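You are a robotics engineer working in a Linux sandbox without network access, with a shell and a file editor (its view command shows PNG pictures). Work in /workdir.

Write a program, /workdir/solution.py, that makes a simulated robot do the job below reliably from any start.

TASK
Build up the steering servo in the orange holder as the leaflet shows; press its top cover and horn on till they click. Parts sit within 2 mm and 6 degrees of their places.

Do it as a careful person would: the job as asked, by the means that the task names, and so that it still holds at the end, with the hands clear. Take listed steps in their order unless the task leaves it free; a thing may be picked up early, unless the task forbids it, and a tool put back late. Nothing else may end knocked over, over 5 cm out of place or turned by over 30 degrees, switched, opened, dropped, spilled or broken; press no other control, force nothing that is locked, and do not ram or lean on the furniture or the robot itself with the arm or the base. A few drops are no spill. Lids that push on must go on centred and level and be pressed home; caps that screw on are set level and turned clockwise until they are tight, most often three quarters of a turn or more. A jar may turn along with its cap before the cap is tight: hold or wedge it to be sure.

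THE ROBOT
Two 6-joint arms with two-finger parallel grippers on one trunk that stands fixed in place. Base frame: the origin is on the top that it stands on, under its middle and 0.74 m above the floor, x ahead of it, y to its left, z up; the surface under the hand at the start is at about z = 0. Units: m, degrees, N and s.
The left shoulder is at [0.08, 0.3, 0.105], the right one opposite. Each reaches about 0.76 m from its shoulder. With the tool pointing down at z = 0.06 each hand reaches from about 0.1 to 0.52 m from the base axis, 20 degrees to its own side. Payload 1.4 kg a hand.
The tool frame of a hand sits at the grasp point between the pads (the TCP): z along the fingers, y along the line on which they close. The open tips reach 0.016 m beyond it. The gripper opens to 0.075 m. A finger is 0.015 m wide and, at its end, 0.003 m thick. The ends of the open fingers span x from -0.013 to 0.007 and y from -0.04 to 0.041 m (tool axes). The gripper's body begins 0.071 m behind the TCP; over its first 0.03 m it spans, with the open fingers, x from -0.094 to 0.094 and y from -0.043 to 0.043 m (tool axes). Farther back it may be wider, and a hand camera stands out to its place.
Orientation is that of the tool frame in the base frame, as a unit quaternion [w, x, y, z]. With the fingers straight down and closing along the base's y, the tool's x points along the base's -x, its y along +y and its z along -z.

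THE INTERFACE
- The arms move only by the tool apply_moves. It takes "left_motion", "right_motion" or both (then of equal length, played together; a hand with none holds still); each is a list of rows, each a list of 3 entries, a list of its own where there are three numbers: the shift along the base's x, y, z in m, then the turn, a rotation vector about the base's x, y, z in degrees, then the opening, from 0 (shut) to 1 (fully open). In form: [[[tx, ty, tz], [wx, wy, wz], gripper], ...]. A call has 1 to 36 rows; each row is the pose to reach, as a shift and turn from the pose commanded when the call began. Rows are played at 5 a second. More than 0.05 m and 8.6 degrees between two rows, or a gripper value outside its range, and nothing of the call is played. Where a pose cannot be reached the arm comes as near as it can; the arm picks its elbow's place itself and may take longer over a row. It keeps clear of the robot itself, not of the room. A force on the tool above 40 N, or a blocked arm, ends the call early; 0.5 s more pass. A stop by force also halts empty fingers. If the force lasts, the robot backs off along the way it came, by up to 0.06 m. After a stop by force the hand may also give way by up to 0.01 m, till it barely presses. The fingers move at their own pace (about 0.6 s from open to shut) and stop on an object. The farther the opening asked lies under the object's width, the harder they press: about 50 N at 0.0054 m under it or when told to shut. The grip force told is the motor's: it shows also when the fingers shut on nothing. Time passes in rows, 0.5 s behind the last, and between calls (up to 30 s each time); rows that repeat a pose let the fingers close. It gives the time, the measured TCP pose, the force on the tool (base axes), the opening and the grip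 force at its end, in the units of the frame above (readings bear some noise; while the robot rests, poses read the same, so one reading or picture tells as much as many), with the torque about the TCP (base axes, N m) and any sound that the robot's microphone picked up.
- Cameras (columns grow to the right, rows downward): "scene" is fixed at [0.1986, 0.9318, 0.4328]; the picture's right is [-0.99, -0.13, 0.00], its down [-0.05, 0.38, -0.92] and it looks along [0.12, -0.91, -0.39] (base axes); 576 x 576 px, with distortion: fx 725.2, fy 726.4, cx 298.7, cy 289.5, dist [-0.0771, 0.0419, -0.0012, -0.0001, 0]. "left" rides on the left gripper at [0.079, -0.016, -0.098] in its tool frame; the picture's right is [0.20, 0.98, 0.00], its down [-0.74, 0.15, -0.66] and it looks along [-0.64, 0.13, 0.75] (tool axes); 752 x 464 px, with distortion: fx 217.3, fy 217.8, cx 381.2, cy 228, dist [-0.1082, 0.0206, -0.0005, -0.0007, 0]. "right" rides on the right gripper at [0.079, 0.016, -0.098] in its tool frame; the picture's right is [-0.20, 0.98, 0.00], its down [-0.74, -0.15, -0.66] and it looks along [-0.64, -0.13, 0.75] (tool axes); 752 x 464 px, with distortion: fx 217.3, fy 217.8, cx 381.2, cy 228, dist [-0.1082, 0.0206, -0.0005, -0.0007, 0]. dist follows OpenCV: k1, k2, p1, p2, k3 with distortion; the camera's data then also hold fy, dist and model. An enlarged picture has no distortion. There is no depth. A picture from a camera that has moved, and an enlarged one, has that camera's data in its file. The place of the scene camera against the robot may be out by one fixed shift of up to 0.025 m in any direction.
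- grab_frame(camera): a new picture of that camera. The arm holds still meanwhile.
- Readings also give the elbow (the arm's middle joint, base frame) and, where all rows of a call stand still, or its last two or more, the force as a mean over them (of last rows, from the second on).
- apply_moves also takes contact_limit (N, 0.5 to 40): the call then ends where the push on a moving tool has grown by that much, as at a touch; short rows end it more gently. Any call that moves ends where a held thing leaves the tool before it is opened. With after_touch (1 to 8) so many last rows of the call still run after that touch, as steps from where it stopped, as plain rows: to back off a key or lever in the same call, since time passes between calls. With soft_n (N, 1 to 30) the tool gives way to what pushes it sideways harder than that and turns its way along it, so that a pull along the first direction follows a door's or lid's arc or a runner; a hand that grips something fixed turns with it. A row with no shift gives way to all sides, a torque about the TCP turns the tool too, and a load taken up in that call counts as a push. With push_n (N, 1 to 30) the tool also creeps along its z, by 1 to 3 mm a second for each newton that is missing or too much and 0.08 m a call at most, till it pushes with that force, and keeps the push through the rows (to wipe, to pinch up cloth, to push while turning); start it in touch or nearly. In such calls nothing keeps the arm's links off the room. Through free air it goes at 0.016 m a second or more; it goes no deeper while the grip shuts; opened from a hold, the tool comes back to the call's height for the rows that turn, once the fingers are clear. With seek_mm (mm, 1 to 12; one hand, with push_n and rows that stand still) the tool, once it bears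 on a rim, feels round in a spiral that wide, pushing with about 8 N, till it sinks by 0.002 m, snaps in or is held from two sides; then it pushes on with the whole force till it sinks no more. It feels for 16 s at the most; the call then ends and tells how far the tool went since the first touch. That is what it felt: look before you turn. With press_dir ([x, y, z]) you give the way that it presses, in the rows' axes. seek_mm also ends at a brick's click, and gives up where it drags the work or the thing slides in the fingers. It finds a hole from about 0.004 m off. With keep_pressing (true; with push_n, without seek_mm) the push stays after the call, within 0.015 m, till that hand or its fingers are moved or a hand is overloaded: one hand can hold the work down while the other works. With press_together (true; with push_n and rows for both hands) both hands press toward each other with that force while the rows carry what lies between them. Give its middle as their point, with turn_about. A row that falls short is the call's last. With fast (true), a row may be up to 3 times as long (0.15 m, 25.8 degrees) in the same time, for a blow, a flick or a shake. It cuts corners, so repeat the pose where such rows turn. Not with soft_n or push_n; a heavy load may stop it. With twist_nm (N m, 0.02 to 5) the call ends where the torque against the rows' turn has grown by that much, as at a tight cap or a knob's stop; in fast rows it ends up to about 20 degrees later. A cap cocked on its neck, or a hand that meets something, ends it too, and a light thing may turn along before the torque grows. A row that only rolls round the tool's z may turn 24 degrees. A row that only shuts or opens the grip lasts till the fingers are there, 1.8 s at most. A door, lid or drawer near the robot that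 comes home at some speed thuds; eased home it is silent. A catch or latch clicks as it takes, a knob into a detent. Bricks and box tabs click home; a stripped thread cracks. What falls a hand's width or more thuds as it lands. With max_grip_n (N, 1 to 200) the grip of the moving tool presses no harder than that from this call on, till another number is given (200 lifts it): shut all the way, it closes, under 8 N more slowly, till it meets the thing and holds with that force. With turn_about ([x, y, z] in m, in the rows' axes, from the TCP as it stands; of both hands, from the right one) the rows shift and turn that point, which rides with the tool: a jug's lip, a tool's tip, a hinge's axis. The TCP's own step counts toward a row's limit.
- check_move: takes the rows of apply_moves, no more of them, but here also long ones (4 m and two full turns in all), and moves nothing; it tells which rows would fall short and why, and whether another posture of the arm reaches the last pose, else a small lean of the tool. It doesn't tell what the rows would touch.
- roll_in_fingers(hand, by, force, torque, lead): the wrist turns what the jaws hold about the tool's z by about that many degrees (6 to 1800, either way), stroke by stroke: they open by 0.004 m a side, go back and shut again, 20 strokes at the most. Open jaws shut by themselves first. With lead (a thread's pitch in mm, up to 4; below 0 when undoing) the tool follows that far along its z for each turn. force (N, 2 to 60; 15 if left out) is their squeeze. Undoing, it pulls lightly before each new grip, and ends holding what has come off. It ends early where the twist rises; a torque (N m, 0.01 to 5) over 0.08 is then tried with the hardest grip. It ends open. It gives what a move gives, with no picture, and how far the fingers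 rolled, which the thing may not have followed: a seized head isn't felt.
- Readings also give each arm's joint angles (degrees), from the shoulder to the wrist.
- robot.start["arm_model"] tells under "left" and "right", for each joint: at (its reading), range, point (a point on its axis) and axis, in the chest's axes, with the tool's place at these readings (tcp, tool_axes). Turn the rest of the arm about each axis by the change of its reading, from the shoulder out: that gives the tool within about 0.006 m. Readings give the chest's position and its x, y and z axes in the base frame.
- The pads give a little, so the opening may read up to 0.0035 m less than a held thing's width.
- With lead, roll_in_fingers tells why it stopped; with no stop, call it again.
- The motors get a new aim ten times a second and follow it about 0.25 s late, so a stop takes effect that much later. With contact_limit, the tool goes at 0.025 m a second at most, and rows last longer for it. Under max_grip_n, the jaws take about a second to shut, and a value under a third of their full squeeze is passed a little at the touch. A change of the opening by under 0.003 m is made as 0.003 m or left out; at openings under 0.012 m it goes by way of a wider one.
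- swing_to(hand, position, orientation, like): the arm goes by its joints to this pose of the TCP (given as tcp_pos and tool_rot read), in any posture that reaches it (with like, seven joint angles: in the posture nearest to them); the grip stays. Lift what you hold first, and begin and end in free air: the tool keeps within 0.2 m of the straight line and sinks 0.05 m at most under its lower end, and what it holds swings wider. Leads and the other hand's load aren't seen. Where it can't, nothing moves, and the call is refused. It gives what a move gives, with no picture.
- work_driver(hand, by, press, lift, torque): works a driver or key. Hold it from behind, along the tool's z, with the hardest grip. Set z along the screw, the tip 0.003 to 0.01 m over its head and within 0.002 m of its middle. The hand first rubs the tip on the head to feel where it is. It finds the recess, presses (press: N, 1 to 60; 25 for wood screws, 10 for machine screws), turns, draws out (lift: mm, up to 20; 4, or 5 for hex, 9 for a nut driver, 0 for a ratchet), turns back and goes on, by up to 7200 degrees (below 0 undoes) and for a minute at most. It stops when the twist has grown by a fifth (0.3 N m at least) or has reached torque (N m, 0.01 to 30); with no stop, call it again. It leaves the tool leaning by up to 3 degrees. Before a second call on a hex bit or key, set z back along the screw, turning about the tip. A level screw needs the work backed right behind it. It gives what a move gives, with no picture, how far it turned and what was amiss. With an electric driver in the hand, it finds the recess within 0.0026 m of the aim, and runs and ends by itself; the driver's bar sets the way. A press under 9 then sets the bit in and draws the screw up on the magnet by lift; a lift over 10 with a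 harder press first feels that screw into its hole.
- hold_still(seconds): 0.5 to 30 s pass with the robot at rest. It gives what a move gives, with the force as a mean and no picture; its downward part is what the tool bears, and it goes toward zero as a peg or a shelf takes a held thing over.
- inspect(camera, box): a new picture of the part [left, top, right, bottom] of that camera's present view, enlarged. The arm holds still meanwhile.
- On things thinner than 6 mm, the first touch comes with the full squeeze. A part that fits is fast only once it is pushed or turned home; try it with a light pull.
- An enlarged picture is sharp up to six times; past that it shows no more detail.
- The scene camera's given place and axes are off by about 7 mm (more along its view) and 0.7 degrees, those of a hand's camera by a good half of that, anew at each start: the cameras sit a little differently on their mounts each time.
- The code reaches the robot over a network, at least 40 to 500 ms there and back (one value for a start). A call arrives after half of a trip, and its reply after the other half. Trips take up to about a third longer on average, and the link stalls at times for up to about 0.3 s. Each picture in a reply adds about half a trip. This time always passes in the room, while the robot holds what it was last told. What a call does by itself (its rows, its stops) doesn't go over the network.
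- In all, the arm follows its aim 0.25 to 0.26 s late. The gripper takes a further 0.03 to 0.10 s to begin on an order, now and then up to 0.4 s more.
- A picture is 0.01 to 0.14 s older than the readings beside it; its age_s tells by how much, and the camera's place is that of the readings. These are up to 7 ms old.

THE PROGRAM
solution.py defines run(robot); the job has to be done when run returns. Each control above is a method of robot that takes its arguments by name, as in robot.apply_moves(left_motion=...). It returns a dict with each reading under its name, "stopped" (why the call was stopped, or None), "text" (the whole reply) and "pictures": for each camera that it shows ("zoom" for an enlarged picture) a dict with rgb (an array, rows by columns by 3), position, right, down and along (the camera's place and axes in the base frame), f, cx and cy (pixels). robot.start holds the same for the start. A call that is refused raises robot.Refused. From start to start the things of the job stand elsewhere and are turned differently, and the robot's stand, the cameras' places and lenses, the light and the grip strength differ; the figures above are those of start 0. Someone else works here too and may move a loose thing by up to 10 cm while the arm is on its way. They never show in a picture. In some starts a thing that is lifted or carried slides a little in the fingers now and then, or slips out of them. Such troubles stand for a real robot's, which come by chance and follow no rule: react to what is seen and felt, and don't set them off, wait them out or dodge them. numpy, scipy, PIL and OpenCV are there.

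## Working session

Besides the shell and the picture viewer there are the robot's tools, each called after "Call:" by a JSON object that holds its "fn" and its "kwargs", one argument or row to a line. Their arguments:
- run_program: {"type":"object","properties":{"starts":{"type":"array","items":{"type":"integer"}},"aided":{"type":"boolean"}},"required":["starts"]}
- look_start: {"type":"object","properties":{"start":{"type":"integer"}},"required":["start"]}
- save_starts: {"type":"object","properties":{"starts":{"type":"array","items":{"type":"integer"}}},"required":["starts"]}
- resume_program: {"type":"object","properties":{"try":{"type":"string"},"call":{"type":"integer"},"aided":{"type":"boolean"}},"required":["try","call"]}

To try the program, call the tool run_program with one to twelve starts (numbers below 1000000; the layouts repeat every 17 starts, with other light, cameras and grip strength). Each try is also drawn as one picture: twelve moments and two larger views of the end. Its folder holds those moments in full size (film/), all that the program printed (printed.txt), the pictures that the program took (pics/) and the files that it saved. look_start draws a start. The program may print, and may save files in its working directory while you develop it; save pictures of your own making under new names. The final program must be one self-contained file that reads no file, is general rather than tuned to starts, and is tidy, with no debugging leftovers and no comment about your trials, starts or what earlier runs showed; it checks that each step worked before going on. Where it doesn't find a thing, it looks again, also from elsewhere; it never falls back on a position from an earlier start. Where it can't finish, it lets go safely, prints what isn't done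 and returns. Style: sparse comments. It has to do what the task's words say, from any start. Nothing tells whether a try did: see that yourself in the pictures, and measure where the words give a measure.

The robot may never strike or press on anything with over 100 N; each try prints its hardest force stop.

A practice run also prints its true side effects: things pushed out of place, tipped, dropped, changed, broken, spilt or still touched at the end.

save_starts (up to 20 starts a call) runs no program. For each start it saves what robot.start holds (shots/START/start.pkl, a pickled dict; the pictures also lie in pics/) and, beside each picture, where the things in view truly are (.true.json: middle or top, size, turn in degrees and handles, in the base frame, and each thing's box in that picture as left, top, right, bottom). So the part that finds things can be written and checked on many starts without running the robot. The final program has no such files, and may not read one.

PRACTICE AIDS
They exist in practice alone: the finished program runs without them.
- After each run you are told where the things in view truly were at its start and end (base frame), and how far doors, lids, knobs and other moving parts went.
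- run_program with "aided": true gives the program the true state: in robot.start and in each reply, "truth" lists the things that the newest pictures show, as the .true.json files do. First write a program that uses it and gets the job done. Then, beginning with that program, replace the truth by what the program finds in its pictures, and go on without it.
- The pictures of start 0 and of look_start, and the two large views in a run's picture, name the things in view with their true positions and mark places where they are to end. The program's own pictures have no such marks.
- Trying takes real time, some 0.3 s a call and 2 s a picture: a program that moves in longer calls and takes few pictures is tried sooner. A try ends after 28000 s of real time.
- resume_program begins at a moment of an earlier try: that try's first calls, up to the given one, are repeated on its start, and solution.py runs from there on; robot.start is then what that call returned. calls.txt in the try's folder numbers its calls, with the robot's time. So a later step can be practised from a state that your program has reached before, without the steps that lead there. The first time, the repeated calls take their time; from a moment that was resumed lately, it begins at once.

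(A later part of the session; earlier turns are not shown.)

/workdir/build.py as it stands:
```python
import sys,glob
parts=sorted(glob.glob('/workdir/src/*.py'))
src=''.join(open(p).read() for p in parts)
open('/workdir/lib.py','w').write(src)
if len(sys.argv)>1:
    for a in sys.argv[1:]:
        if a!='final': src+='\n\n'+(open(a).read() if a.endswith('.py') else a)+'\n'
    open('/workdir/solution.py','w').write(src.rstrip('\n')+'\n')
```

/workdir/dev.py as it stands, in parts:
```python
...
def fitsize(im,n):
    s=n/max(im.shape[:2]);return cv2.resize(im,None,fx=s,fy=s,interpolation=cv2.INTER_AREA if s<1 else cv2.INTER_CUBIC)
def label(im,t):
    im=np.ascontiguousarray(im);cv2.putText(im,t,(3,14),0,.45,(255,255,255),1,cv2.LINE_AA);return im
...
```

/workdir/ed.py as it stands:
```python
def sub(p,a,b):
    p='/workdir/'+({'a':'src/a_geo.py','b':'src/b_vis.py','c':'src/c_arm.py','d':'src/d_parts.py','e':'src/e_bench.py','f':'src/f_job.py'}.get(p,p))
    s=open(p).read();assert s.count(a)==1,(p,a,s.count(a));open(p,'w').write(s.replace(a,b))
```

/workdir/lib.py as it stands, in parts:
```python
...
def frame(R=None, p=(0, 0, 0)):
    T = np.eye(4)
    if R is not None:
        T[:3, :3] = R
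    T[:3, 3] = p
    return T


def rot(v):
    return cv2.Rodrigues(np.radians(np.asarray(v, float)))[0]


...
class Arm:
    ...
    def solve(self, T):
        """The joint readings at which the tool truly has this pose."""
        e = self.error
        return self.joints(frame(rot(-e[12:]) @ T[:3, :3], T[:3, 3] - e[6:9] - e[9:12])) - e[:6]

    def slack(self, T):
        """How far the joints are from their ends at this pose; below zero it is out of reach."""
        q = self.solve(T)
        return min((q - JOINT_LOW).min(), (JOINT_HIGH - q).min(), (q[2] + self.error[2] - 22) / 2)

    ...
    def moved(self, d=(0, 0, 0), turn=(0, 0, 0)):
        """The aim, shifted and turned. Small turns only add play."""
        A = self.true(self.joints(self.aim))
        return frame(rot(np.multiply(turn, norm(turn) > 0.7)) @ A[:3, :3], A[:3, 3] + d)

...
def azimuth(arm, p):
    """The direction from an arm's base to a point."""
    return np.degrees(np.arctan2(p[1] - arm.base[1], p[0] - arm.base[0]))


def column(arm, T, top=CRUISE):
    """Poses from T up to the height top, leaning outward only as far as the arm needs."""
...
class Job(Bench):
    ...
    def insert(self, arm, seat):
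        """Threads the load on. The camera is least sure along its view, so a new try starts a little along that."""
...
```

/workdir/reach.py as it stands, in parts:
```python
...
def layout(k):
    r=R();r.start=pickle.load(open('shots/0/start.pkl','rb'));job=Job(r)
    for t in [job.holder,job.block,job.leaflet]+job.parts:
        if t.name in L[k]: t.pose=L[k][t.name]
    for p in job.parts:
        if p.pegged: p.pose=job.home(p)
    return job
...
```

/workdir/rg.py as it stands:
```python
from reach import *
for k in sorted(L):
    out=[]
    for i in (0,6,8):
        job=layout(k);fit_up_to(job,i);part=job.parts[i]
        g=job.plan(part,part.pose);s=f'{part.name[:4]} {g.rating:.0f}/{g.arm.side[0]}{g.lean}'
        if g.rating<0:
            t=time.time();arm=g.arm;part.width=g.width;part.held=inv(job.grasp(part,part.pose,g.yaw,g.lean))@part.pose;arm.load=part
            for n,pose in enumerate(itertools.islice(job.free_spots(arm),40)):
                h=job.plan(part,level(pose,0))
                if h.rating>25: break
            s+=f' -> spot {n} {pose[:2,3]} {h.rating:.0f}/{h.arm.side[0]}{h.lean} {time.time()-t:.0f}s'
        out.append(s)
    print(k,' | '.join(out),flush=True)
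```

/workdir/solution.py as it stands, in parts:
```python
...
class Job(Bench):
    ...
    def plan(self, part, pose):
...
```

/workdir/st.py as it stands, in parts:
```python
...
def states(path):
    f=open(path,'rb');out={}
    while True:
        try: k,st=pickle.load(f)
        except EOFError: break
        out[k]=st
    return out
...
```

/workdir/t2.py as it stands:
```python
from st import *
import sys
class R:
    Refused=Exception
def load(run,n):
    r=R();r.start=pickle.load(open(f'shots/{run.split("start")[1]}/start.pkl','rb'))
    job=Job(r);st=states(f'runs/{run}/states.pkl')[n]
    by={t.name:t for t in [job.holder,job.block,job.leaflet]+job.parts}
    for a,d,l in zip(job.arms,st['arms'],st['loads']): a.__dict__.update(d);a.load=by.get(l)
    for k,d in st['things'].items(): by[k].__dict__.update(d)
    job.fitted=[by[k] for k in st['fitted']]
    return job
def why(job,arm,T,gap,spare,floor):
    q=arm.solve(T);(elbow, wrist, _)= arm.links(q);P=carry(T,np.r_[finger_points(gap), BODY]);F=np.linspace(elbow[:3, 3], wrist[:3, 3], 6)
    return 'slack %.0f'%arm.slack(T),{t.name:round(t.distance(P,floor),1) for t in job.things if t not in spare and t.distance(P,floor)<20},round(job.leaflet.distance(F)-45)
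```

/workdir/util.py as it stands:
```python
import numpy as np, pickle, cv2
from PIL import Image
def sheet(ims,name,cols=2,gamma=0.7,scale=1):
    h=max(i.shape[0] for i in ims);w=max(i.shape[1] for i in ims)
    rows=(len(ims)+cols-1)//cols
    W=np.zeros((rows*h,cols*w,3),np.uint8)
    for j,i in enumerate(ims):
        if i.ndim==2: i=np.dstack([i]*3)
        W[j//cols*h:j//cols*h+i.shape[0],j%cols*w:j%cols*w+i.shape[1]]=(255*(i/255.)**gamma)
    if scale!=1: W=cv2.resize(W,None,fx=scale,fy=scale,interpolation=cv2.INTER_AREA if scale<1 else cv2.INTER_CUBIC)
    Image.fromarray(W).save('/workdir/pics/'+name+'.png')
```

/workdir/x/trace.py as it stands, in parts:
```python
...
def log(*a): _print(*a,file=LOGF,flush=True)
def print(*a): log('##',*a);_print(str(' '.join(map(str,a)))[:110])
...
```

```bash
cd /workdir && python3 - <<'EOF'
import re
L=[re.sub(' +',' ',l.rstrip())[:260] for l in open('runs/044_start79/log.txt')]
for key in ('is not where','cannot get there'):
    i=next(i for i,l in enumerate(L) if key in l)
    print('\n'.join(L[max(0,i-9):i+16]));print('-----')
L=[re.sub(' +',' ',l.rstrip())[:200] for l in open('runs/044_start76/log.txt')]
i=next(i for i,l in enumerate(L) if l.startswith('== plan horn'))
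print('\n'.join(L[i:i+12]))
print([l for l in L if l.startswith('== survey')])
EOF
python3 - <<'EOF'
import sys;sys.path.insert(0,'/workdir')
import os;os.chdir('/workdir')
from dev import *
fs=[f for f in sorted(glob.glob('runs/043_start76/pics/*.png')) if 338<=int(f.split('/')[-1][:3])<=392]
print([f.split('/')[-1][:-4] for f in fs])
ims=[label(fitsize(np.array(Image.open(f).convert('RGB')),300),f.split('/')[-1][:-4]) for f in fs[:25]]
sheet(ims,'a',5,1)
EOF
```

```text
 l holder ok (316.6,93.7,1.5 yaw 42.2 tilt 1.0) f006 q=0.96 n=406 [frame:1.00 plate:1.00 rim:0.76 screws:0.94]
 l holder ok (319.2,93.1,0.1 yaw 43.1 tilt 0.3) f007 q=0.94 n=525 [frame:1.00 plate:1.00 rim:0.63 screws:0.92]
== survey holder (319.6,93.4,0.0 yaw -136.6 tilt 0.0) peg block (446.7,230.3,0.0 yaw -172.7 tilt 0.0) leaflet (508.0,-42.0,0.0 yaw -134.0 tilt 0.0) case (187.1,105.5,0.0 yaw -140.4 tilt 0.0) top cover (213.8,20.0,0.0 yaw 115.2 tilt 0.0) horn (83.8,-0.1,0.0 yaw
== plan case (187.1,105.5,0.0 yaw -140.4 tilt 0.0) 33.9 left [ 32. 46. -140.37 0. ] call 26
 l case ok (198.0,102.5,3.1 yaw -139.5 tilt 0.2) f008 q=1.00 n=151 [body:1.00 foot:1.00 motor:1.00 pins:0.91]
== plan case (196.9,102.1,0.0 yaw -139.6 tilt 0.0) 33.9 left [ 32. 46. -139.55 0. ] call 28
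 l case ok (197.6,102.5,0.5 yaw -139.3 tilt 0.3) f009 q=1.00 n=197 [body:1.00 foot:1.00 motor:1.00 pins:0.91]
 l case NO (200.2,99.4,1.0 yaw -139.3 tilt 0.0) f010 q=0.00 n=0 [body:0.00 foot:0.00 motor:0.00 pins:0.00]
 l case NO (195.2,113.3,-6.0 yaw 43.9 tilt 0.1) f011 q=0.08 n=17 [body:0.00 foot:0.55 motor:0.00 pins:0.00]
 ! take the case is not where it was f011 q=0.08 n=17 [body:0.00 foot:0.55 motor:0.00 pins:0.00]
## the case is not where it was
 combing [197.73 102.72 0. ] call 35
 l holder ok (321.5,90.6,-0.6 yaw -136.6 tilt 0.6) f012 q=0.98 n=493 [frame:1.00 plate:1.00 rim:0.99 screws:0.80]
 peek [197.73 46.72 29.75] -> [199.35 30.25 37.3 ] q 0.68 m 22 tilt 89
 peek [253.73 102.72 29.75] -> [277.47 107.83 37.34] q 0.85 m 56 tilt 180
 peek [225.73 46.72 29.75] -> [217.1 28.88 35.7 ] q 0.75 m 20 tilt 0
 peek [225.73 158.72 29.75] -> [241.65 168.63 34.34] q 0.54 m 27 tilt 29
 peek [253.73 74.72 35.75] -> [263.24 93.74 36.42] q 0.56 m 25 tilt 180
 peek [197.73 18.72 29.75] -> [201.64 26.71 31.09] q 0.81 m 27 tilt 89
 peek [281.73 102.72 35.75] -> [278.37 107.78 36. ] q 0.84 m 57 tilt 180
 peek [225.73 18.72 29.75] -> [222.64 21.48 22.67] q 0.93 m 29 tilt 0
 peek [225.73 186.72 29.75] -> [238.38 178.35 31.91] q 0.96 m 83 tilt 0
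 peek [281.73 74.72 35.75] -> [280.3 95.68 26.76] q 0.53 m 23 tilt 24
 peek [281.73 130.72 29.75] -> [277.5 107.82 36.97] q 0.84 m 57 tilt 180
 l holder ok (318.6,94.5,-2.0 yaw -136.4 tilt 0.4) f013 q=0.98 n=455 [frame:1.00 plate:0.99 rim:1.00 screws:0.90]
-----
 set dust seal
== plan horn (83.8,-0.1,0.0 yaw 32.6 tilt 0.0) -101.1 left [ 28. 42. -175.47 40. ] call 357
 l horn ok (88.9,-1.9,1.6 yaw 33.7 tilt 0.4) f150 q=0.98 n=202 [bore:1.00 disc:0.96 holes:1.00]
 l horn ok (88.5,-1.9,1.4 yaw 33.9 tilt 0.6) f151 q=0.85 n=209 [bore:0.89 disc:0.76 holes:0.95]
 l horn ok (87.8,-2.2,0.1 yaw 33.5 tilt 0.5) f152 q=0.92 n=227 [bore:0.79 disc:0.99 holes:0.88]
 l horn ok (87.7,-2.4,0.1 yaw 33.7 tilt 0.4) f153 q=0.92 n=223 [bore:0.78 disc:0.97 holes:0.89]
 took [ 5.84 0.02 18.99] gap 26.6 call 368
== plan horn (250.0,-30.0,0.0 yaw 179.0 tilt 0.0) 34.1 left [ 28. 42. -15.06 0. ] call 368
 >> call 369 ['left hand out of reach, approached as far as the arm can: row 6 (row 6: joint 4 at its end (1 is at the shoulder); short by 0.008 m and 0.0 degrees)'] [0.1006, -0.0008, 0.124] 0.0266
 ! set_down the left arm cannot get there f153 q=0.92 n=223 [bore:0.78 disc:0.97 holes:0.89]
## the left arm cannot get there
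== plan horn (250.0,-30.0,0.0 yaw 179.0 tilt 0.0) 34.1 left [ 28. 42. -15.06 0. ] call 370
 l holder ok (322.9,93.2,-0.2 yaw -136.0 tilt 0.7) f154 q=0.97 n=276 [frame:1.00 plate:1.00 rim:0.81 screws:0.85]
 set down
== plan horn (250.0,-30.0,0.0 yaw 179.0 tilt 0.0) 34.0 left [ 28. 42. -30.06 0. ] call 392
 l horn ok (248.9,-28.9,-1.1 yaw 179.4 tilt 0.2) f155 q=0.92 n=196 [bore:0.96 disc:0.89 holes:0.93]
 l horn ok (249.5,-29.7,0.9 yaw 179.7 tilt 0.4) f156 q=0.94 n=249 [bore:0.94 disc:0.94 holes:0.94]
 l horn ok (249.7,-30.0,0.5 yaw 179.9 tilt 0.4) f157 q=0.93 n=259 [bore:0.86 disc:0.97 holes:0.88]
 l horn ok (249.9,-29.6,0.3 yaw 179.9 tilt 0.2) f158 q=0.92 n=263 [bore:0.92 disc:0.97 holes:0.83]
 took [ 2.16 -0.09 18.83] gap 26.6 call 402
 l holder ok (320.3,94.7,-1.0 yaw -136.6 tilt 0.3) f159 q=0.89 n=223 [frame:0.83 plate:1.00 rim:0.29 screws:0.94]
 load [ 1.55 0.14 18.37] change [-0.64 0.11 0.47 -0.81 0.44 0.27] f160 q=0.78 n=185 [bore:0.50 disc:1.00 holes:0.65] gap 26.6
 l holder ok (319.7,93.3,0.0 yaw -136.5 tilt 0.3) f161 q=0.92 n=301 [frame:1.00 plate:1.00 rim:0.21 screws:0.97]
 at [ 3.48 2.9 21.54] tilt 1.4 lag 3.0 f -0.8
 l holder ok (318.2,92.1,-0.2 yaw -136.8 tilt 0.2) f162 q=0.92 n=258 [frame:1.00 plate:1.00 rim:0.21 screws:1.00]
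-----
== plan horn (114.6,-53.9,0.0 yaw 27.1 tilt 0.0) 34.0 left [ 28. 42. -81.22 0. ] call 314
 l horn ok (103.4,-50.0,2.8 yaw 27.8 tilt 0.1) f137 q=0.90 n=195 [bore:1.00 disc:0.89 holes:0.89]
== plan horn (102.8,-50.6,0.0 yaw 27.8 tilt 0.0) 33.8 left [ 28. 42. -83.03 0. ] call 317
 l horn ok (102.2,-50.7,1.0 yaw 27.9 tilt 0.2) f138 q=0.92 n=196 [bore:1.00 disc:0.89 holes:0.93]
 l horn ok (101.6,-49.7,0.3 yaw 27.4 tilt 0.6) f139 q=0.85 n=239 [bore:0.89 disc:0.96 holes:0.66]
 l horn ok (101.4,-49.4,0.1 yaw 27.5 tilt 0.7) f140 q=0.83 n=254 [bore:0.78 disc:0.95 holes:0.66]
 l horn ok (102.0,-49.2,0.5 yaw 27.9 tilt 0.4) f141 q=0.84 n=259 [bore:0.73 disc:0.96 holes:0.67]
 took [ 0.88 -0.01 19.01] gap 26.6 call 327
 l holder ok (284.6,151.1,-2.4 yaw -87.2 tilt 0.5) f142 q=0.99 n=330 [frame:1.00 plate:1.00 rim:0.98 screws:0.90]
 load [ 1.71 0.06 18.88] change [ 0.36 0.76 0.13 0.44 0.33 -0.06] f143 q=0.75 n=192 [bore:0.59 disc:1.00 holes:0.54] gap 26.6
 l holder ok (283.3,149.3,-0.2 yaw -87.2 tilt 0.1) f144 q=0.97 n=396 [frame:1.00 plate:1.00 rim:0.98 screws:0.84]
 at [ 1.72 -0.64 18.11] tilt 0.7 lag -1.4 f -0.6
['== survey holder (283.2,149.4,0.0 yaw -87.3 tilt 0.0) peg block (318.7,329.2,0.0 yaw -112.8 tilt 0.0) leaflet (520.0,198.0,0.0 yaw -93.0 tilt 0.0) case (205.2,-169.1,0.0 yaw -54.9 tilt 0.0) top cover ']
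['339_zoom', '342_zoom', '343_zoom', '347_zoom', '348_right', '349_zoom', '351_right', '352_zoom', '353_zoom', '354_zoom', '355_zoom', '356_zoom', '357_zoom', '358_zoom', '359_zoom', '360_zoom', '361_zoom', '362_zoom', '364_zoom', '365_zoom', '366_zoom', '369_zoom', '370_zoom', '372_zoom', '373_zoom', '376_zoom', '378_zoom', '379_left', '380_zoom', '382_zoom', '384_zoom', '386_zoom', '392_left']
```

View /workdir/pics/a.png

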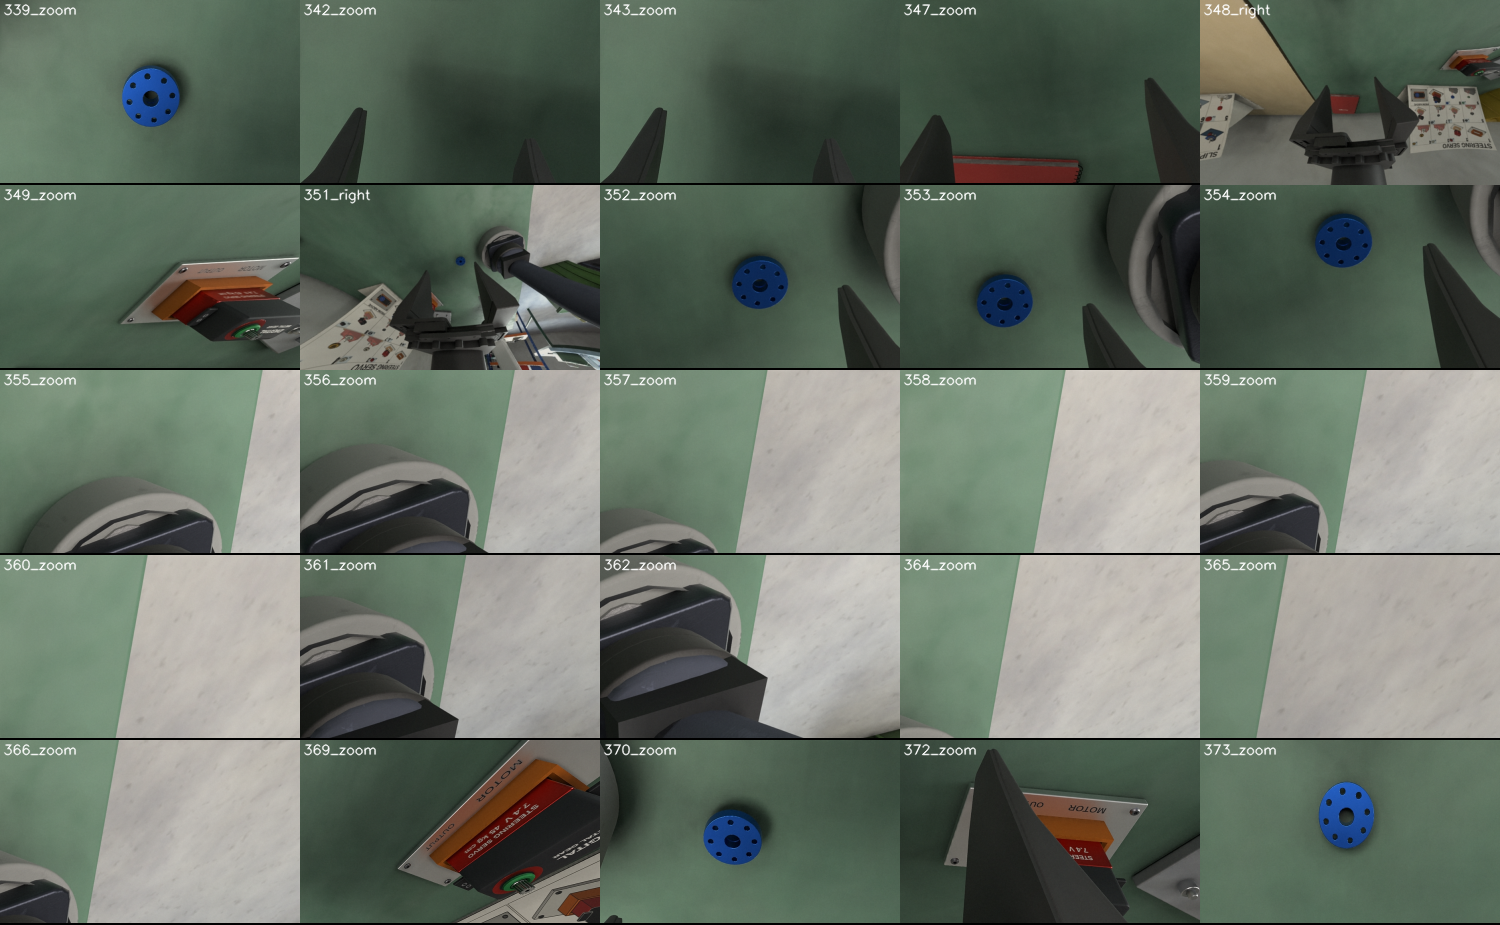

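```bash
cd /workdir && cat reach.py | head -40; cat > lift.py <<'EOF'
from reach import *
f=open('runs/044_start79/states.pkl','rb')
job=layout(11);arm=job.arms[0]
while True:
    k,st=pickle.load(f)
    if k in (368,369,370):
        arm.__dict__.update(st['arms'][0]);T=arm.moved((0,0,arm.lag))
        print(k,T[:3,3],arm.solve(T),arm.slack(T),arm.error[:6])
        inward=rot([0,0,azimuth(arm,T[:3,3])])[:,1]
        for P in column(arm,T): print('   ',P[:3,3],arm.solve(P),round(arm.slack(P),1))
        p=np.r_[T[:2,3],135]
        print([(l,round(arm.slack(frame(rot(-inward*l)@T[:3,:3],p)),1)) for l in range(-12,46,6)])
    if k>=370: break
EOF
python3 lift.py
```

```text
from t2 import *
import time
L={}
for d in sorted(glob.glob('runs/02[3-8]_start*')+glob.glob('runs/033_start*')):
    try: l=[x for x in open(d+'/log.txt') if x.startswith('== survey')][0]
    except Exception: continue
    L[int(d.split('start')[1])%17]={n.strip():flat(float(x),float(y),0,float(a)) for n,x,y,a in re.findall(r'([a-z ]+) \(([-\d.]+),([-\d.]+),[-\d.]+ yaw ([-\d.]+)',l[10:])}
def layout(k):
    r=R();r.start=pickle.load(open('shots/0/start.pkl','rb'));job=Job(r)
    for t in [job.holder,job.block,job.leaflet]+job.parts:
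        if t.name in L[k]: t.pose=L[k][t.name]
    for p in job.parts:
        if p.pegged: p.pose=job.home(p)
    return job
def fit_up_to(job,i):
    for p in job.parts[:i]: p.pose=job.seat(p);job.fitted.append(p)
if __name__=='__main__':
    print(sorted(L));rng=np.random.default_rng(int(sys.argv[1]));tot=collections.Counter()
    for k in sorted(L):
        for i in (0,6,8):
            job=layout(k);fit_up_to(job,i);part=job.parts[i];home=part.pose
            t=time.time();g=job.plan(part,home);out=[f'{g.rating:.0f}/{g.lean} {time.time()-t:.1f}s |']
            n=0
            while n<5:
                a=rng.uniform(0,360);T=shifted(home,rot([0,0,a])@[rng.uniform(60,100),0,0])@flat(0,0,0,rng.uniform(-15,15))
                P=carry(T,part.points)
                if min(o.distance(np.r_[P,T[None,:3,3]]) for o in job.things if o is not part)<8: continue
                n+=1;part.pose=T;g=job.plan(part,T);tier='ok' if g.rating>0 else 'regrasp' if g.rating>-150 else 'tight' if g.rating>-390 else 'OUT';tot[tier]+=1
                out.append(f'{g.rating:.0f}' if g.rating>-150 else f'{g.rating:.0f}@{T[0,3]:.0f},{T[1,3]:.0f},{heading(T):.0f}')
            print(k,part.name,*out,flush=True)
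    print(tot)
368 [94.06 -2.03 29.26] [ -69.67   18.    108.5    66.62  -36.79 -111.92] 6.078736579803902 [-0.74  0.24 -0.15 -0.82 -1.73  2.5 ]
    [94.06 -2.03 29.26] [ -69.67   18.    108.5    66.62  -36.79 -111.92] 6.1
    [94.06 -2.03 64.51] [ -69.67   15.51  103.32   74.29  -36.79 -111.92] 6.1
    [94.06 -2.03 99.75] [ -69.67   14.01   97.06   82.04  -36.79 -111.92] 6.0
    [ 94.06  -2.03 135.  ] [ -69.67   13.54   89.62   89.95  -36.79 -111.92] -1.9
[(-12, np.float64(-13.9)), (-6, np.float64(-7.9)), (0, np.float64(-1.9)), (6, np.float64(4.1)), (12, np.float64(3.9)), (18, np.float64(2.8)), (24, np.float64(1.9)), (30, np.float64(1.1)), (36, np.float64(0.5)), (42, np.float64(0.2))]
369 [ 94.06  -0.63 123.99] [ -69.61   13.62   92.06   87.86  -36.71 -112.1 ] 0.13926494178662097 [-0.74  0.24 -0.15 -0.82 -1.73  2.5 ]
    [ 94.06  -0.63 123.99] [ -69.61   13.62   92.06   87.86  -36.71 -112.1 ] 0.1
    [ 94.06  -0.63 127.66] [ -69.61   13.6    91.26   88.69  -36.71 -112.1 ] -0.7
    [ 94.06  -0.63 131.33] [ -69.27   11.1    93.35   86.54  -37.32 -112.68] 1.5
    [ 94.06  -0.63 135.  ] [ -69.27   11.1    92.52   87.37  -37.32 -112.68] 0.6
[(-12, np.float64(-14.2)), (-6, np.float64(-8.3)), (0, np.float64(-2.4)), (6, np.float64(3.6)), (12, np.float64(3.7)), (18, np.float64(2.6)), (24, np.float64(1.6)), (30, np.float64(0.8)), (36, np.float64(0.2)), (42, np.float64(-0.2))]
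370 [ 94.06  -0.63 135.15] [ -69.27   11.1    92.48   87.4   -37.32 -112.68] 0.5973580200969195 [-0.74  0.24 -0.15 -0.82 -1.73  2.5 ]
    [ 94.06  -0.63 135.15] [ -69.27   11.1    92.48   87.4   -37.32 -112.68] 0.6
    [ 94.06  -0.63 135.15] [ -69.27   11.1    92.48   87.4   -37.32 -112.68] 0.6
    [ 94.06  -0.63 135.15] [ -69.27   11.1    92.48   87.4   -37.32 -112.68] 0.6
    [ 94.06  -0.63 135.15] [ -69.27   11.1    92.48   87.4   -37.32 -112.68] 0.6
[(-12, np.float64(-11.3)), (-6, np.float64(-5.3)), (0, np.float64(0.6)), (6, np.float64(4.2)), (12, np.float64(3.1)), (18, np.float64(2.1)), (24, np.float64(1.2)), (30, np.float64(0.5)), (36, np.float64(-0.1)), (42, np.float64(-0.3))]
```

```bash
cd /workdir && python3 - <<'EOF'
from ed import sub
sub('e',"""        leaning = (frame(rot(-inward * lean) @ T[:3, :3], p) for lean in range(0, 31, 3))
        poses.append(next((P for P in leaning if arm.slack(P) > enough), frame(T[:3, :3], p)))
""","""        options = []
        for lean in range(0, 31, 3):
            P = frame(rot(-inward * lean) @ T[:3, :3], p)
            options.append((arm.slack(P), P))
            if options[-1][0] > enough:
                break
        poses.append(max(options, key=lambda o: o[0])[1])
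""")
sub('f',"""        for _ in range(5):
            rating, arm, part.width, gap, yaw, lean = grasp = self.plan(part, part.pose)
            if rating < -390:
""","""        earlier = part.tried
        for _ in range(5):
            part.tried = earlier
            rating, arm, part.width, gap, yaw, lean = grasp = self.plan(part, part.pose)
            part.tried = earlier + [grasp]
            if rating < -390:
""")
sub('f',"""        part.tried.append(grasp)
        return grasp
""","""        return grasp
""")
EOF
python3 build.py final && python3 lift.py | head -5 && timeout 550 python3 rg.py | tail -40; grep -n "tried" solution.py
```

```text
368 [94.06 -2.03 29.26] [ -69.67   18.    108.5    66.62  -36.79 -111.92] 6.078736579803902 [-0.74  0.24 -0.15 -0.82 -1.73  2.5 ]
    [94.06 -2.03 29.26] [ -69.67   18.    108.5    66.62  -36.79 -111.92] 6.1
    [94.06 -2.03 64.51] [ -69.67   15.51  103.32   74.29  -36.79 -111.92] 6.1
    [94.06 -2.03 99.75] [ -69.67   14.01   97.06   82.04  -36.79 -111.92] 6.0
    [ 94.06  -2.03 135.  ] [ -68.59    6.14   98.39   80.9   -38.75 -113.6 ] 4.4
0 case 34/l0 | top  32/l8 | horn 34/l0
1 case 34/l0 | top  34/l0 | horn 34/l0
2 case 33/r0 | top  33/r0 | horn 26/r0
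3 case 34/l0 | top  28/l0 | horn 34/l0
4 case 34/l0 | top  34/l0 | horn 34/l0
5 case 34/l0 | top  32/l8 | horn 33/l0
6 case 34/l0 | top  24/l0 | horn 34/l0
7 case 34/l0 | top  34/l0 | horn 23/l16
8 case 31/l16 | top  34/l0 | horn 32/l0
9 case 32/l8 | top  32/l8 | horn 34/l0
10 case 34/l0 | top  32/l0 | horn 33/l0
11 case 34/l0 | top  33/l0 | horn -100/l40 -> spot 0 [250. -30.] 34/l0 1s
13 case 32/l8 | top  29/l0 | horn 34/l0
14 case 34/l0 | top  30/l8 | horn -100/l40 -> spot 0 [220.   0.] 34/l0 1s
15 case 34/l0 | top  34/l0 | horn 34/l0
16 case 34/l0 | top  34/l0 | horn 30/r0
15:    """A step did not work; it may be tried again."""
634:        self.boxy, self.pegged, self.held, self.tried = period == 360, peg is not None, None, []
1307:        failures = sum(g.arm is arm and abs(wrap(g.yaw - yaw)) < 20 and abs(g.lean - lean) < 10 for g in part.tried)
1321:        earlier = part.tried
1323:            part.tried = earlier
1325:            part.tried = earlier + [grasp]
```

Call:
{"fn": "run_program", "kwargs": {
  "starts": [78,80,81,83,85,86,88,89,96,99]
}}

```text
start 78: the program ran to its end; ended at 502 s after 378 calls; force stops 0; side effects: none; picture: runs/045_start78/film.png
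truly, at the start (base frame, m): servo case middle [0.241, 0.071, 0.03], turned -163.0 degrees; servo gear middle [0.339, 0.37, 0.024], turned -155.0 degrees; servo gear middle [0.434, 0.413, 0.025], turned -155.0 degrees; servo gear middle [0.456, 0.366, 0.025], turned -155.0 degrees; output gear middle [0.387, 0.392, 0.034], turned -155.0 degrees; ball bearing middle [0.408, 0.344, 0.023], turned -155.0 degrees; dust seal middle [0.361, 0.323, 0.022], turned -155.0 degrees; servo top cover middle [0.311, -0.068, 0.015], turned -10.0 degrees; servo horn middle [0.139, 0.055, 0.006], turned -147.0 degrees; peg block middle [0.398, 0.368, 0.013], turned -155.0 degrees; notebook middle [0.262, -0.368, 0.007], turned -143.0 degrees; leaflet middle [0.596, 0.083, 0.133], turned -115.0 degrees
truly, at the end (base frame, m): servo case middle [0.389, 0.169, 0.036], turned -135.0 degrees; servo gear middle [0.39, 0.17, 0.048], turned -64.0 degrees; servo gear middle [0.39, 0.17, 0.058], turned -136.0 degrees; output gear middle [0.377, 0.158, 0.071], turned 38.0 degrees; dust seal middle [0.377, 0.158, 0.075], turned 16.0 degrees; servo top cover middle [0.389, 0.169, 0.059], turned -135.0 degrees; servo horn middle [0.377, 0.158, 0.082], turned 0.0 degrees; notebook middle [0.262, -0.368, 0.007], turned -143.0 degrees; peg block middle [0.398, 0.368, 0.013], turned -155.0 degrees
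The servo is built.

start 80: the program ran to its end; ended at 446 s after 347 calls; force stops 0; side effects: none; picture: runs/045_start80/film.png
truly, at the start (base frame, m): servo case middle [0.17, 0.169, 0.03], turned 114.0 degrees; servo gear middle [0.416, 0.184, 0.024], turned -109.0 degrees; servo gear middle [0.45, 0.282, 0.025], turned -109.0 degrees; servo gear middle [0.5, 0.265, 0.025], turned -109.0 degrees; output gear middle [0.433, 0.233, 0.034], turned -109.0 degrees; ball bearing middle [0.483, 0.216, 0.023], turned -109.0 degrees; dust seal middle [0.466, 0.167, 0.022], turned -109.0 degrees; servo top cover middle [0.209, -0.01, 0.015], turned -173.0 degrees; servo horn middle [0.395, 0.058, 0.006], turned -177.0 degrees; peg block middle [0.458, 0.224, 0.013], turned -109.0 degrees; notebook middle [0.191, -0.438, 0.007], turned -143.0 degrees; leaflet middle [0.501, -0.1, 0.133], turned -132.0 degrees
truly, at the end (base frame, m): servo case middle [0.318, 0.099, 0.036], turned -135.0 degrees; servo gear middle [0.318, 0.1, 0.048], turned 164.0 degrees; servo gear middle [0.318, 0.1, 0.058], turned 119.0 degrees; output gear middle [0.306, 0.087, 0.071], turned 125.0 degrees; ball bearing middle [0.306, 0.087, 0.067], turned 126.0 degrees; dust seal middle [0.306, 0.088, 0.075], turned 101.0 degrees; servo top cover middle [0.318, 0.099, 0.059], turned -135.0 degrees; servo horn middle [0.306, 0.087, 0.082], turned 89.0 degrees; notebook middle [0.191, -0.438, 0.007], turned -143.0 degrees; peg block middle [0.458, 0.224, 0.013], turned -109.0 degrees; leaflet middle [0.501, -0.1, 0.133], turned -132.0 degrees
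The servo is built.

start 81: the program ran to its end; ended at 523 s after 407 calls; force stops 0; side effects: none; picture: runs/045_start81/film.png
truly, at the start (base frame, m): servo case middle [0.176, 0.18, 0.03], turned -169.0 degrees; servo gear middle [0.488, 0.318, 0.024], turned -125.0 degrees; servo gear middle [0.547, 0.404, 0.025], turned -125.0 degrees; servo gear middle [0.59, 0.374, 0.025], turned -125.0 degrees; output gear middle [0.517, 0.361, 0.034], turned -125.0 degrees; ball bearing middle [0.56, 0.331, 0.023], turned -125.0 degrees; dust seal middle [0.53, 0.289, 0.022], turned -125.0 degrees; servo top cover middle [0.509, 0.156, 0.015], turned 63.0 degrees; servo horn middle [0.199, -0.004, 0.006], turned -51.0 degrees; notebook middle [0.262, -0.368, 0.007], turned -143.0 degrees; leaflet middle [0.555, -0.034, 0.133], turned -141.0 degrees
truly, at the end (base frame, m): servo case middle [0.388, 0.17, 0.036], turned -135.0 degrees; output gear middle [0.377, 0.158, 0.071], turned 17.0 degrees; dust seal middle [0.377, 0.158, 0.075], turned -1.0 degrees; servo top cover middle [0.388, 0.17, 0.059], turned -135.0 degrees; servo horn middle [0.377, 0.158, 0.082], turned -90.0 degrees; notebook middle [0.262, -0.368, 0.007], turned -143.0 degrees; peg block middle [0.539, 0.346, 0.013], turned -125.0 degrees; leaflet middle [0.555, -0.034, 0.133], turned -141.0 degrees
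cannot get the fingers round the top cover
the horn is not where it was
The servo is built.

start 83: the program ran to its end; ended at 524 s after 355 calls; force stops 0; side effects: none; picture: runs/045_start83/film.png
truly, at the start (base frame, m): servo case middle [0.219, 0.034, 0.03], turned -107.0 degrees; servo gear middle [0.408, 0.227, 0.024], turned -101.0 degrees; servo gear middle [0.427, 0.329, 0.025], turned -101.0 degrees; servo gear middle [0.478, 0.32, 0.025], turned -101.0 degrees; output gear middle [0.418, 0.278, 0.034], turned -101.0 degrees; ball bearing middle [0.469, 0.269, 0.023], turned -101.0 degrees; dust seal middle [0.459, 0.218, 0.022], turned -101.0 degrees; servo top cover middle [0.171, 0.088, 0.015], turned 34.0 degrees; servo horn middle [0.177, -0.143, 0.006], turned 24.0 degrees; peg block middle [0.443, 0.273, 0.013], turned -101.0 degrees; notebook middle [0.191, -0.438, 0.007], turned -143.0 degrees; leaflet middle [0.495, -0.102, 0.133], turned -133.0 degrees
truly, at the end (base frame, m): servo case middle [0.318, 0.099, 0.036], turned -135.0 degrees; servo gear middle [0.319, 0.099, 0.048], turned -164.0 degrees; output gear middle [0.307, 0.087, 0.071], turned 70.0 degrees; ball bearing middle [0.307, 0.087, 0.067], turned 102.0 degrees; dust seal middle [0.307, 0.087, 0.075], turned 103.0 degrees; servo top cover middle [0.318, 0.099, 0.059], turned -135.0 degrees; servo horn middle [0.307, 0.087, 0.082], turned -91.0 degrees; notebook middle [0.191, -0.438, 0.007], turned -143.0 degrees; peg block middle [0.443, 0.274, 0.013], turned -101.0 degrees; leaflet middle [0.495, -0.102, 0.133], turned -133.0 degrees
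The servo is built.

start 85: the program ran to its end; ended at 461 s after 382 calls; force stops 0; side effects: none; picture: runs/045_start85/film.png
truly, at the start (base frame, m): servo case middle [0.268, -0.006, 0.03], turned 123.0 degrees; servo gear middle [0.356, 0.273, 0.024], turned -123.0 degrees; servo gear middle [0.413, 0.36, 0.025], turned -123.0 degrees; servo gear middle [0.457, 0.331, 0.025], turned -123.0 degrees; output gear middle [0.385, 0.317, 0.034], turned -123.0 degrees; ball bearing middle [0.428, 0.288, 0.023], turned -123.0 degrees; dust seal middle [0.399, 0.245, 0.022], turned -123.0 degrees; servo top cover middle [0.221, -0.107, 0.015], turned 56.0 degrees; servo horn middle [0.324, 0.209, 0.006], turned -69.0 degrees; peg block middle [0.406, 0.302, 0.013], turned -123.0 degrees; notebook middle [0.191, -0.438, 0.007], turned -143.0 degrees; leaflet middle [0.562, 0.001, 0.133], turned -126.0 degrees
truly, at the end (base frame, m): servo case middle [0.319, 0.099, 0.036], turned -135.0 degrees; servo gear middle [0.319, 0.1, 0.048], turned 122.0 degrees; output gear middle [0.307, 0.088, 0.071], turned 85.0 degrees; dust seal middle [0.308, 0.088, 0.075], turned 99.0 degrees; servo top cover middle [0.319, 0.099, 0.059], turned -135.0 degrees; servo horn middle [0.307, 0.088, 0.082], turned 180.0 degrees; notebook middle [0.191, -0.438, 0.007], turned -143.0 degrees; peg block middle [0.406, 0.302, 0.013], turned -124.0 degrees
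The servo is built.

start 86: the program ran to its end; ended at 448 s after 346 calls; force stops 0; side effects: none; picture: runs/045_start86/film.png
truly, at the start (base frame, m): servo case middle [0.358, 0.303, 0.03], turned 70.0 degrees; servo gear middle [0.451, 0.209, 0.024], turned -109.0 degrees; servo gear middle [0.485, 0.307, 0.025], turned -109.0 degrees; servo gear middle [0.534, 0.29, 0.025], turned -109.0 degrees; output gear middle [0.468, 0.258, 0.034], turned -109.0 degrees; ball bearing middle [0.517, 0.241, 0.023], turned -109.0 degrees; dust seal middle [0.5, 0.192, 0.022], turned -109.0 degrees; servo top cover middle [0.178, 0.117, 0.015], turned -44.0 degrees; servo horn middle [0.464, 0.093, 0.006], turned -31.0 degrees; peg block middle [0.492, 0.25, 0.013], turned -109.0 degrees; notebook middle [0.191, -0.438, 0.007], turned -143.0 degrees; leaflet middle [0.496, -0.098, 0.133], turned -132.0 degrees
truly, at the end (base frame, m): servo case middle [0.318, 0.099, 0.036], turned -135.0 degrees; servo gear middle [0.319, 0.099, 0.048], turned 127.0 degrees; servo gear middle [0.307, 0.087, 0.053], turned 128.0 degrees; servo gear middle [0.319, 0.099, 0.058], turned 25.0 degrees; output gear middle [0.306, 0.087, 0.071], turned 101.0 degrees; ball bearing middle [0.307, 0.087, 0.067], turned 46.0 degrees; dust seal middle [0.307, 0.087, 0.075], turned 66.0 degrees; servo top cover middle [0.318, 0.099, 0.059], turned -136.0 degrees; servo horn middle [0.306, 0.087, 0.082], turned 134.0 degrees; notebook middle [0.191, -0.438, 0.007], turned -143.0 degrees; peg block middle [0.492, 0.25, 0.013], turned -109.0 degrees; leaflet middle [0.496, -0.098, 0.133], turned -132.0 degrees
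The servo is built.

start 88: the program ran to its end; ended at 489 s after 374 calls; force stops 0; side effects: none; picture: runs/045_start88/film.png
truly, at the start (base frame, m): servo case middle [0.303, -0.019, 0.03], turned 35.0 degrees; servo gear middle [0.424, 0.221, 0.024], turned -130.0 degrees; servo gear middle [0.49, 0.301, 0.025], turned -130.0 degrees; servo gear middle [0.531, 0.268, 0.025], turned -130.0 degrees; output gear middle [0.457, 0.261, 0.034], turned -130.0 degrees; ball bearing middle [0.497, 0.228, 0.023], turned -130.0 degrees; dust seal middle [0.464, 0.188, 0.022], turned -130.0 degrees; servo top cover middle [0.18, 0.179, 0.015], turned 107.0 degrees; servo horn middle [0.185, -0.043, 0.006], turned -156.0 degrees; peg block middle [0.477, 0.245, 0.013], turned -130.0 degrees; notebook middle [0.191, -0.438, 0.007], turned -143.0 degrees; leaflet middle [0.521, -0.047, 0.133], turned -140.0 degrees
truly, at the end (base frame, m): servo case middle [0.318, 0.099, 0.036], turned -135.0 degrees; servo gear middle [0.319, 0.099, 0.048], turned 107.0 degrees; servo gear middle [0.307, 0.087, 0.053], turned 35.0 degrees; servo gear middle [0.319, 0.099, 0.058], turned -6.0 degrees; output gear middle [0.307, 0.087, 0.071], turned 79.0 degrees; ball bearing middle [0.307, 0.087, 0.067], turned 166.0 degrees; dust seal middle [0.307, 0.088, 0.075], turned 90.0 degrees; servo top cover middle [0.318, 0.099, 0.059], turned -135.0 degrees; servo horn middle [0.307, 0.087, 0.082], turned 90.0 degrees; notebook middle [0.191, -0.438, 0.007], turned -143.0 degrees; peg block middle [0.477, 0.245, 0.013], turned -130.0 degrees; leaflet middle [0.521, -0.047, 0.133], turned -140.0 degrees
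The servo is built.

start 89: the program ran to its end; ended at 522 s after 405 calls; force stops 0; side effects: none; picture: runs/045_start89/film.png
truly, at the start (base frame, m): servo case middle [0.207, 0.192, 0.03], turned 15.0 degrees; servo gear middle [0.458, 0.299, 0.024], turned -144.0 degrees; servo gear middle [0.542, 0.36, 0.025], turned -144.0 degrees; servo gear middle [0.573, 0.318, 0.025], turned -144.0 degrees; output gear middle [0.5, 0.33, 0.034], turned -144.0 degrees; ball bearing middle [0.531, 0.288, 0.023], turned -144.0 degrees; dust seal middle [0.489, 0.257, 0.022], turned -144.0 degrees; servo top cover middle [0.172, -0.079, 0.015], turned 51.0 degrees; servo horn middle [0.298, 0.036, 0.006], turned 21.0 degrees; peg block middle [0.515, 0.309, 0.013], turned -144.0 degrees; notebook middle [0.226, -0.403, 0.007], turned -143.0 degrees; leaflet middle [0.543, 0.045, 0.133], turned -126.0 degrees
truly, at the end (base frame, m): servo case middle [0.354, 0.134, 0.036], turned -135.0 degrees; output gear middle [0.342, 0.123, 0.071], turned 151.0 degrees; dust seal middle [0.342, 0.123, 0.075], turned -12.0 degrees; servo top cover middle [0.354, 0.134, 0.059], turned -136.0 degrees; servo horn middle [0.342, 0.123, 0.082], turned 45.0 degrees; notebook middle [0.226, -0.403, 0.007], turned -143.0 degrees; peg block middle [0.515, 0.309, 0.013], turned -144.0 degrees; leaflet middle [0.543, 0.045, 0.133], turned -126.0 degrees
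the horn slipped out of the fingers
The servo is built.

start 96: the program ran to its end; ended at 568 s after 442 calls; force stops 0; side effects: none; picture: runs/045_start96/film.png
truly, at the start (base frame, m): servo case middle [0.194, 0.109, 0.03], turned -138.0 degrees; servo gear middle [0.393, 0.262, 0.024], turned -170.0 degrees; servo gear middle [0.495, 0.281, 0.025], turned -170.0 degrees; servo gear middle [0.504, 0.229, 0.025], turned -170.0 degrees; output gear middle [0.444, 0.271, 0.034], turned -170.0 degrees; ball bearing middle [0.453, 0.22, 0.023], turned -170.0 degrees; dust seal middle [0.402, 0.211, 0.022], turned -170.0 degrees; servo top cover middle [0.226, 0.024, 0.015], turned 118.0 degrees; servo horn middle [0.093, 0.0, 0.006], turned -55.0 degrees; peg block middle [0.448, 0.246, 0.013], turned -170.0 degrees; notebook middle [0.191, -0.438, 0.007], turned -143.0 degrees; leaflet middle [0.516, -0.032, 0.133], turned -134.0 degrees
truly, at the end (base frame, m): servo case middle [0.318, 0.099, 0.036], turned -135.0 degrees; servo gear middle [0.306, 0.088, 0.053], turned -16.0 degrees; servo gear middle [0.318, 0.1, 0.058], turned -27.0 degrees; output gear middle [0.306, 0.088, 0.071], turned 13.0 degrees; ball bearing middle [0.306, 0.088, 0.067], turned 69.0 degrees; dust seal middle [0.306, 0.088, 0.075], turned 25.0 degrees; servo top cover middle [0.318, 0.099, 0.059], turned -136.0 degrees; servo horn middle [0.306, 0.088, 0.082], turned 134.0 degrees; notebook middle [0.191, -0.438, 0.007], turned -143.0 degrees; peg block middle [0.448, 0.246, 0.013], turned -170.0 degrees; leaflet middle [0.516, -0.032, 0.133], turned -134.0 degrees
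the horn is not where it was
The servo is built.

start 99: the program ran to its end; ended at 546 s after 457 calls; force stops 0; side effects: none; picture: runs/045_start99/film.png
truly, at the start (base frame, m): servo case middle [0.16, 0.072, 0.03], turned -50.0 degrees; servo gear middle [0.288, 0.232, 0.024], turned -109.0 degrees; servo gear middle [0.322, 0.331, 0.025], turned -109.0 degrees; servo gear middle [0.372, 0.314, 0.025], turned -109.0 degrees; output gear middle [0.305, 0.281, 0.034], turned -109.0 degrees; ball bearing middle [0.355, 0.264, 0.023], turned -109.0 degrees; dust seal middle [0.338, 0.215, 0.022], turned -109.0 degrees; servo horn middle [0.084, -0.009, 0.006], turned 39.0 degrees; peg block middle [0.33, 0.273, 0.013], turned -109.0 degrees; leaflet middle [0.527, -0.02, 0.133], turned -149.0 degrees; notebook middle [0.191, -0.438, 0.007], turned -143.0 degrees
truly, at the end (base frame, m): servo case middle [0.318, 0.099, 0.036], turned -135.0 degrees; output gear middle [0.307, 0.087, 0.071], turned 122.0 degrees; dust seal middle [0.307, 0.087, 0.075], turned -132.0 degrees; servo top cover middle [0.318, 0.099, 0.059], turned -135.0 degrees; servo horn middle [0.307, 0.087, 0.082], turned 134.0 degrees; notebook middle [0.191, -0.438, 0.007], turned -143.0 degrees; peg block middle [0.33, 0.273, 0.013], turned -109.0 degrees
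the output gear slipped out of the fingers
the dust seal slipped out of the fingers
The servo is built.
```

```bash
cd /workdir && cat > chk.py <<'EOF'
from dev import *
ims=[]
def pic(f,t,n=250):
    im=np.array(Image.open(f).convert('RGB'));return label(fitsize((255*(im/255.)**.7).astype(np.uint8),n),t+' '+f.split('/')[-1][:3])
for s in (78,80,81,83,85,89,96,99):
    d=f'045_start{s}';fs=sorted(glob.glob(f'runs/{d}/pics/*_zoom.png'));st=[]
    for f in fs:
        im=cv2.imread(f);h,sa,v=cv2.split(cv2.cvtColor(cv2.resize(im,None,fx=.25,fy=.25),cv2.COLOR_BGR2HSV))
        j=json.load(open(f[:-4]+'.json'))
        st.append(((((h<6)|(h>172))&(sa>130)&(v>40)).mean(),((h>15)&(h<30)&(sa>110)&(v>40)).mean(),j['f'],*j['position']))
    st=np.array(st)
    a=[i for i in range(len(fs)-1) if st[i,0]>.015 and st[i,2]>1150 and norm(st[i+1,3:]-st[i,3:])>.04]
    print(s,[fs[i][-12:-9] for i in a])
    ims+=[pic(fs[i],str(s)) for i in (a[:6]+a[-1:]*6)[:6]]
sheet(ims,'a',6,1)
fs=sorted(glob.glob('runs/045_start81/pics/*.png'))
fs=[f for f in fs if 258<=int(f.split('/')[-1][:3])<=300]
sheet([pic(f,'81') for f in fs[:24]],'b',6,1)
EOF
python3 chk.py; cmp solution.py runs/045_start99/solution.py && echo same; cp solution.py final_v2.py
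```

```text
78 ['114', '150', '194', '226', '261', '370']
80 ['112', '150', '190', '220', '263', '348']
81 ['112', '151', '190', '224', '258', '378']
83 ['118', '161', '199', '230', '268', '354']
85 ['130', '166', '203', '237', '283', '380']
89 ['111', '157', '196', '229', '274', '364', '416']
96 ['126', '163', '198', '230', '268', '364', '436']
99 ['112', '148', '191', '244', '275', '424']
same
```

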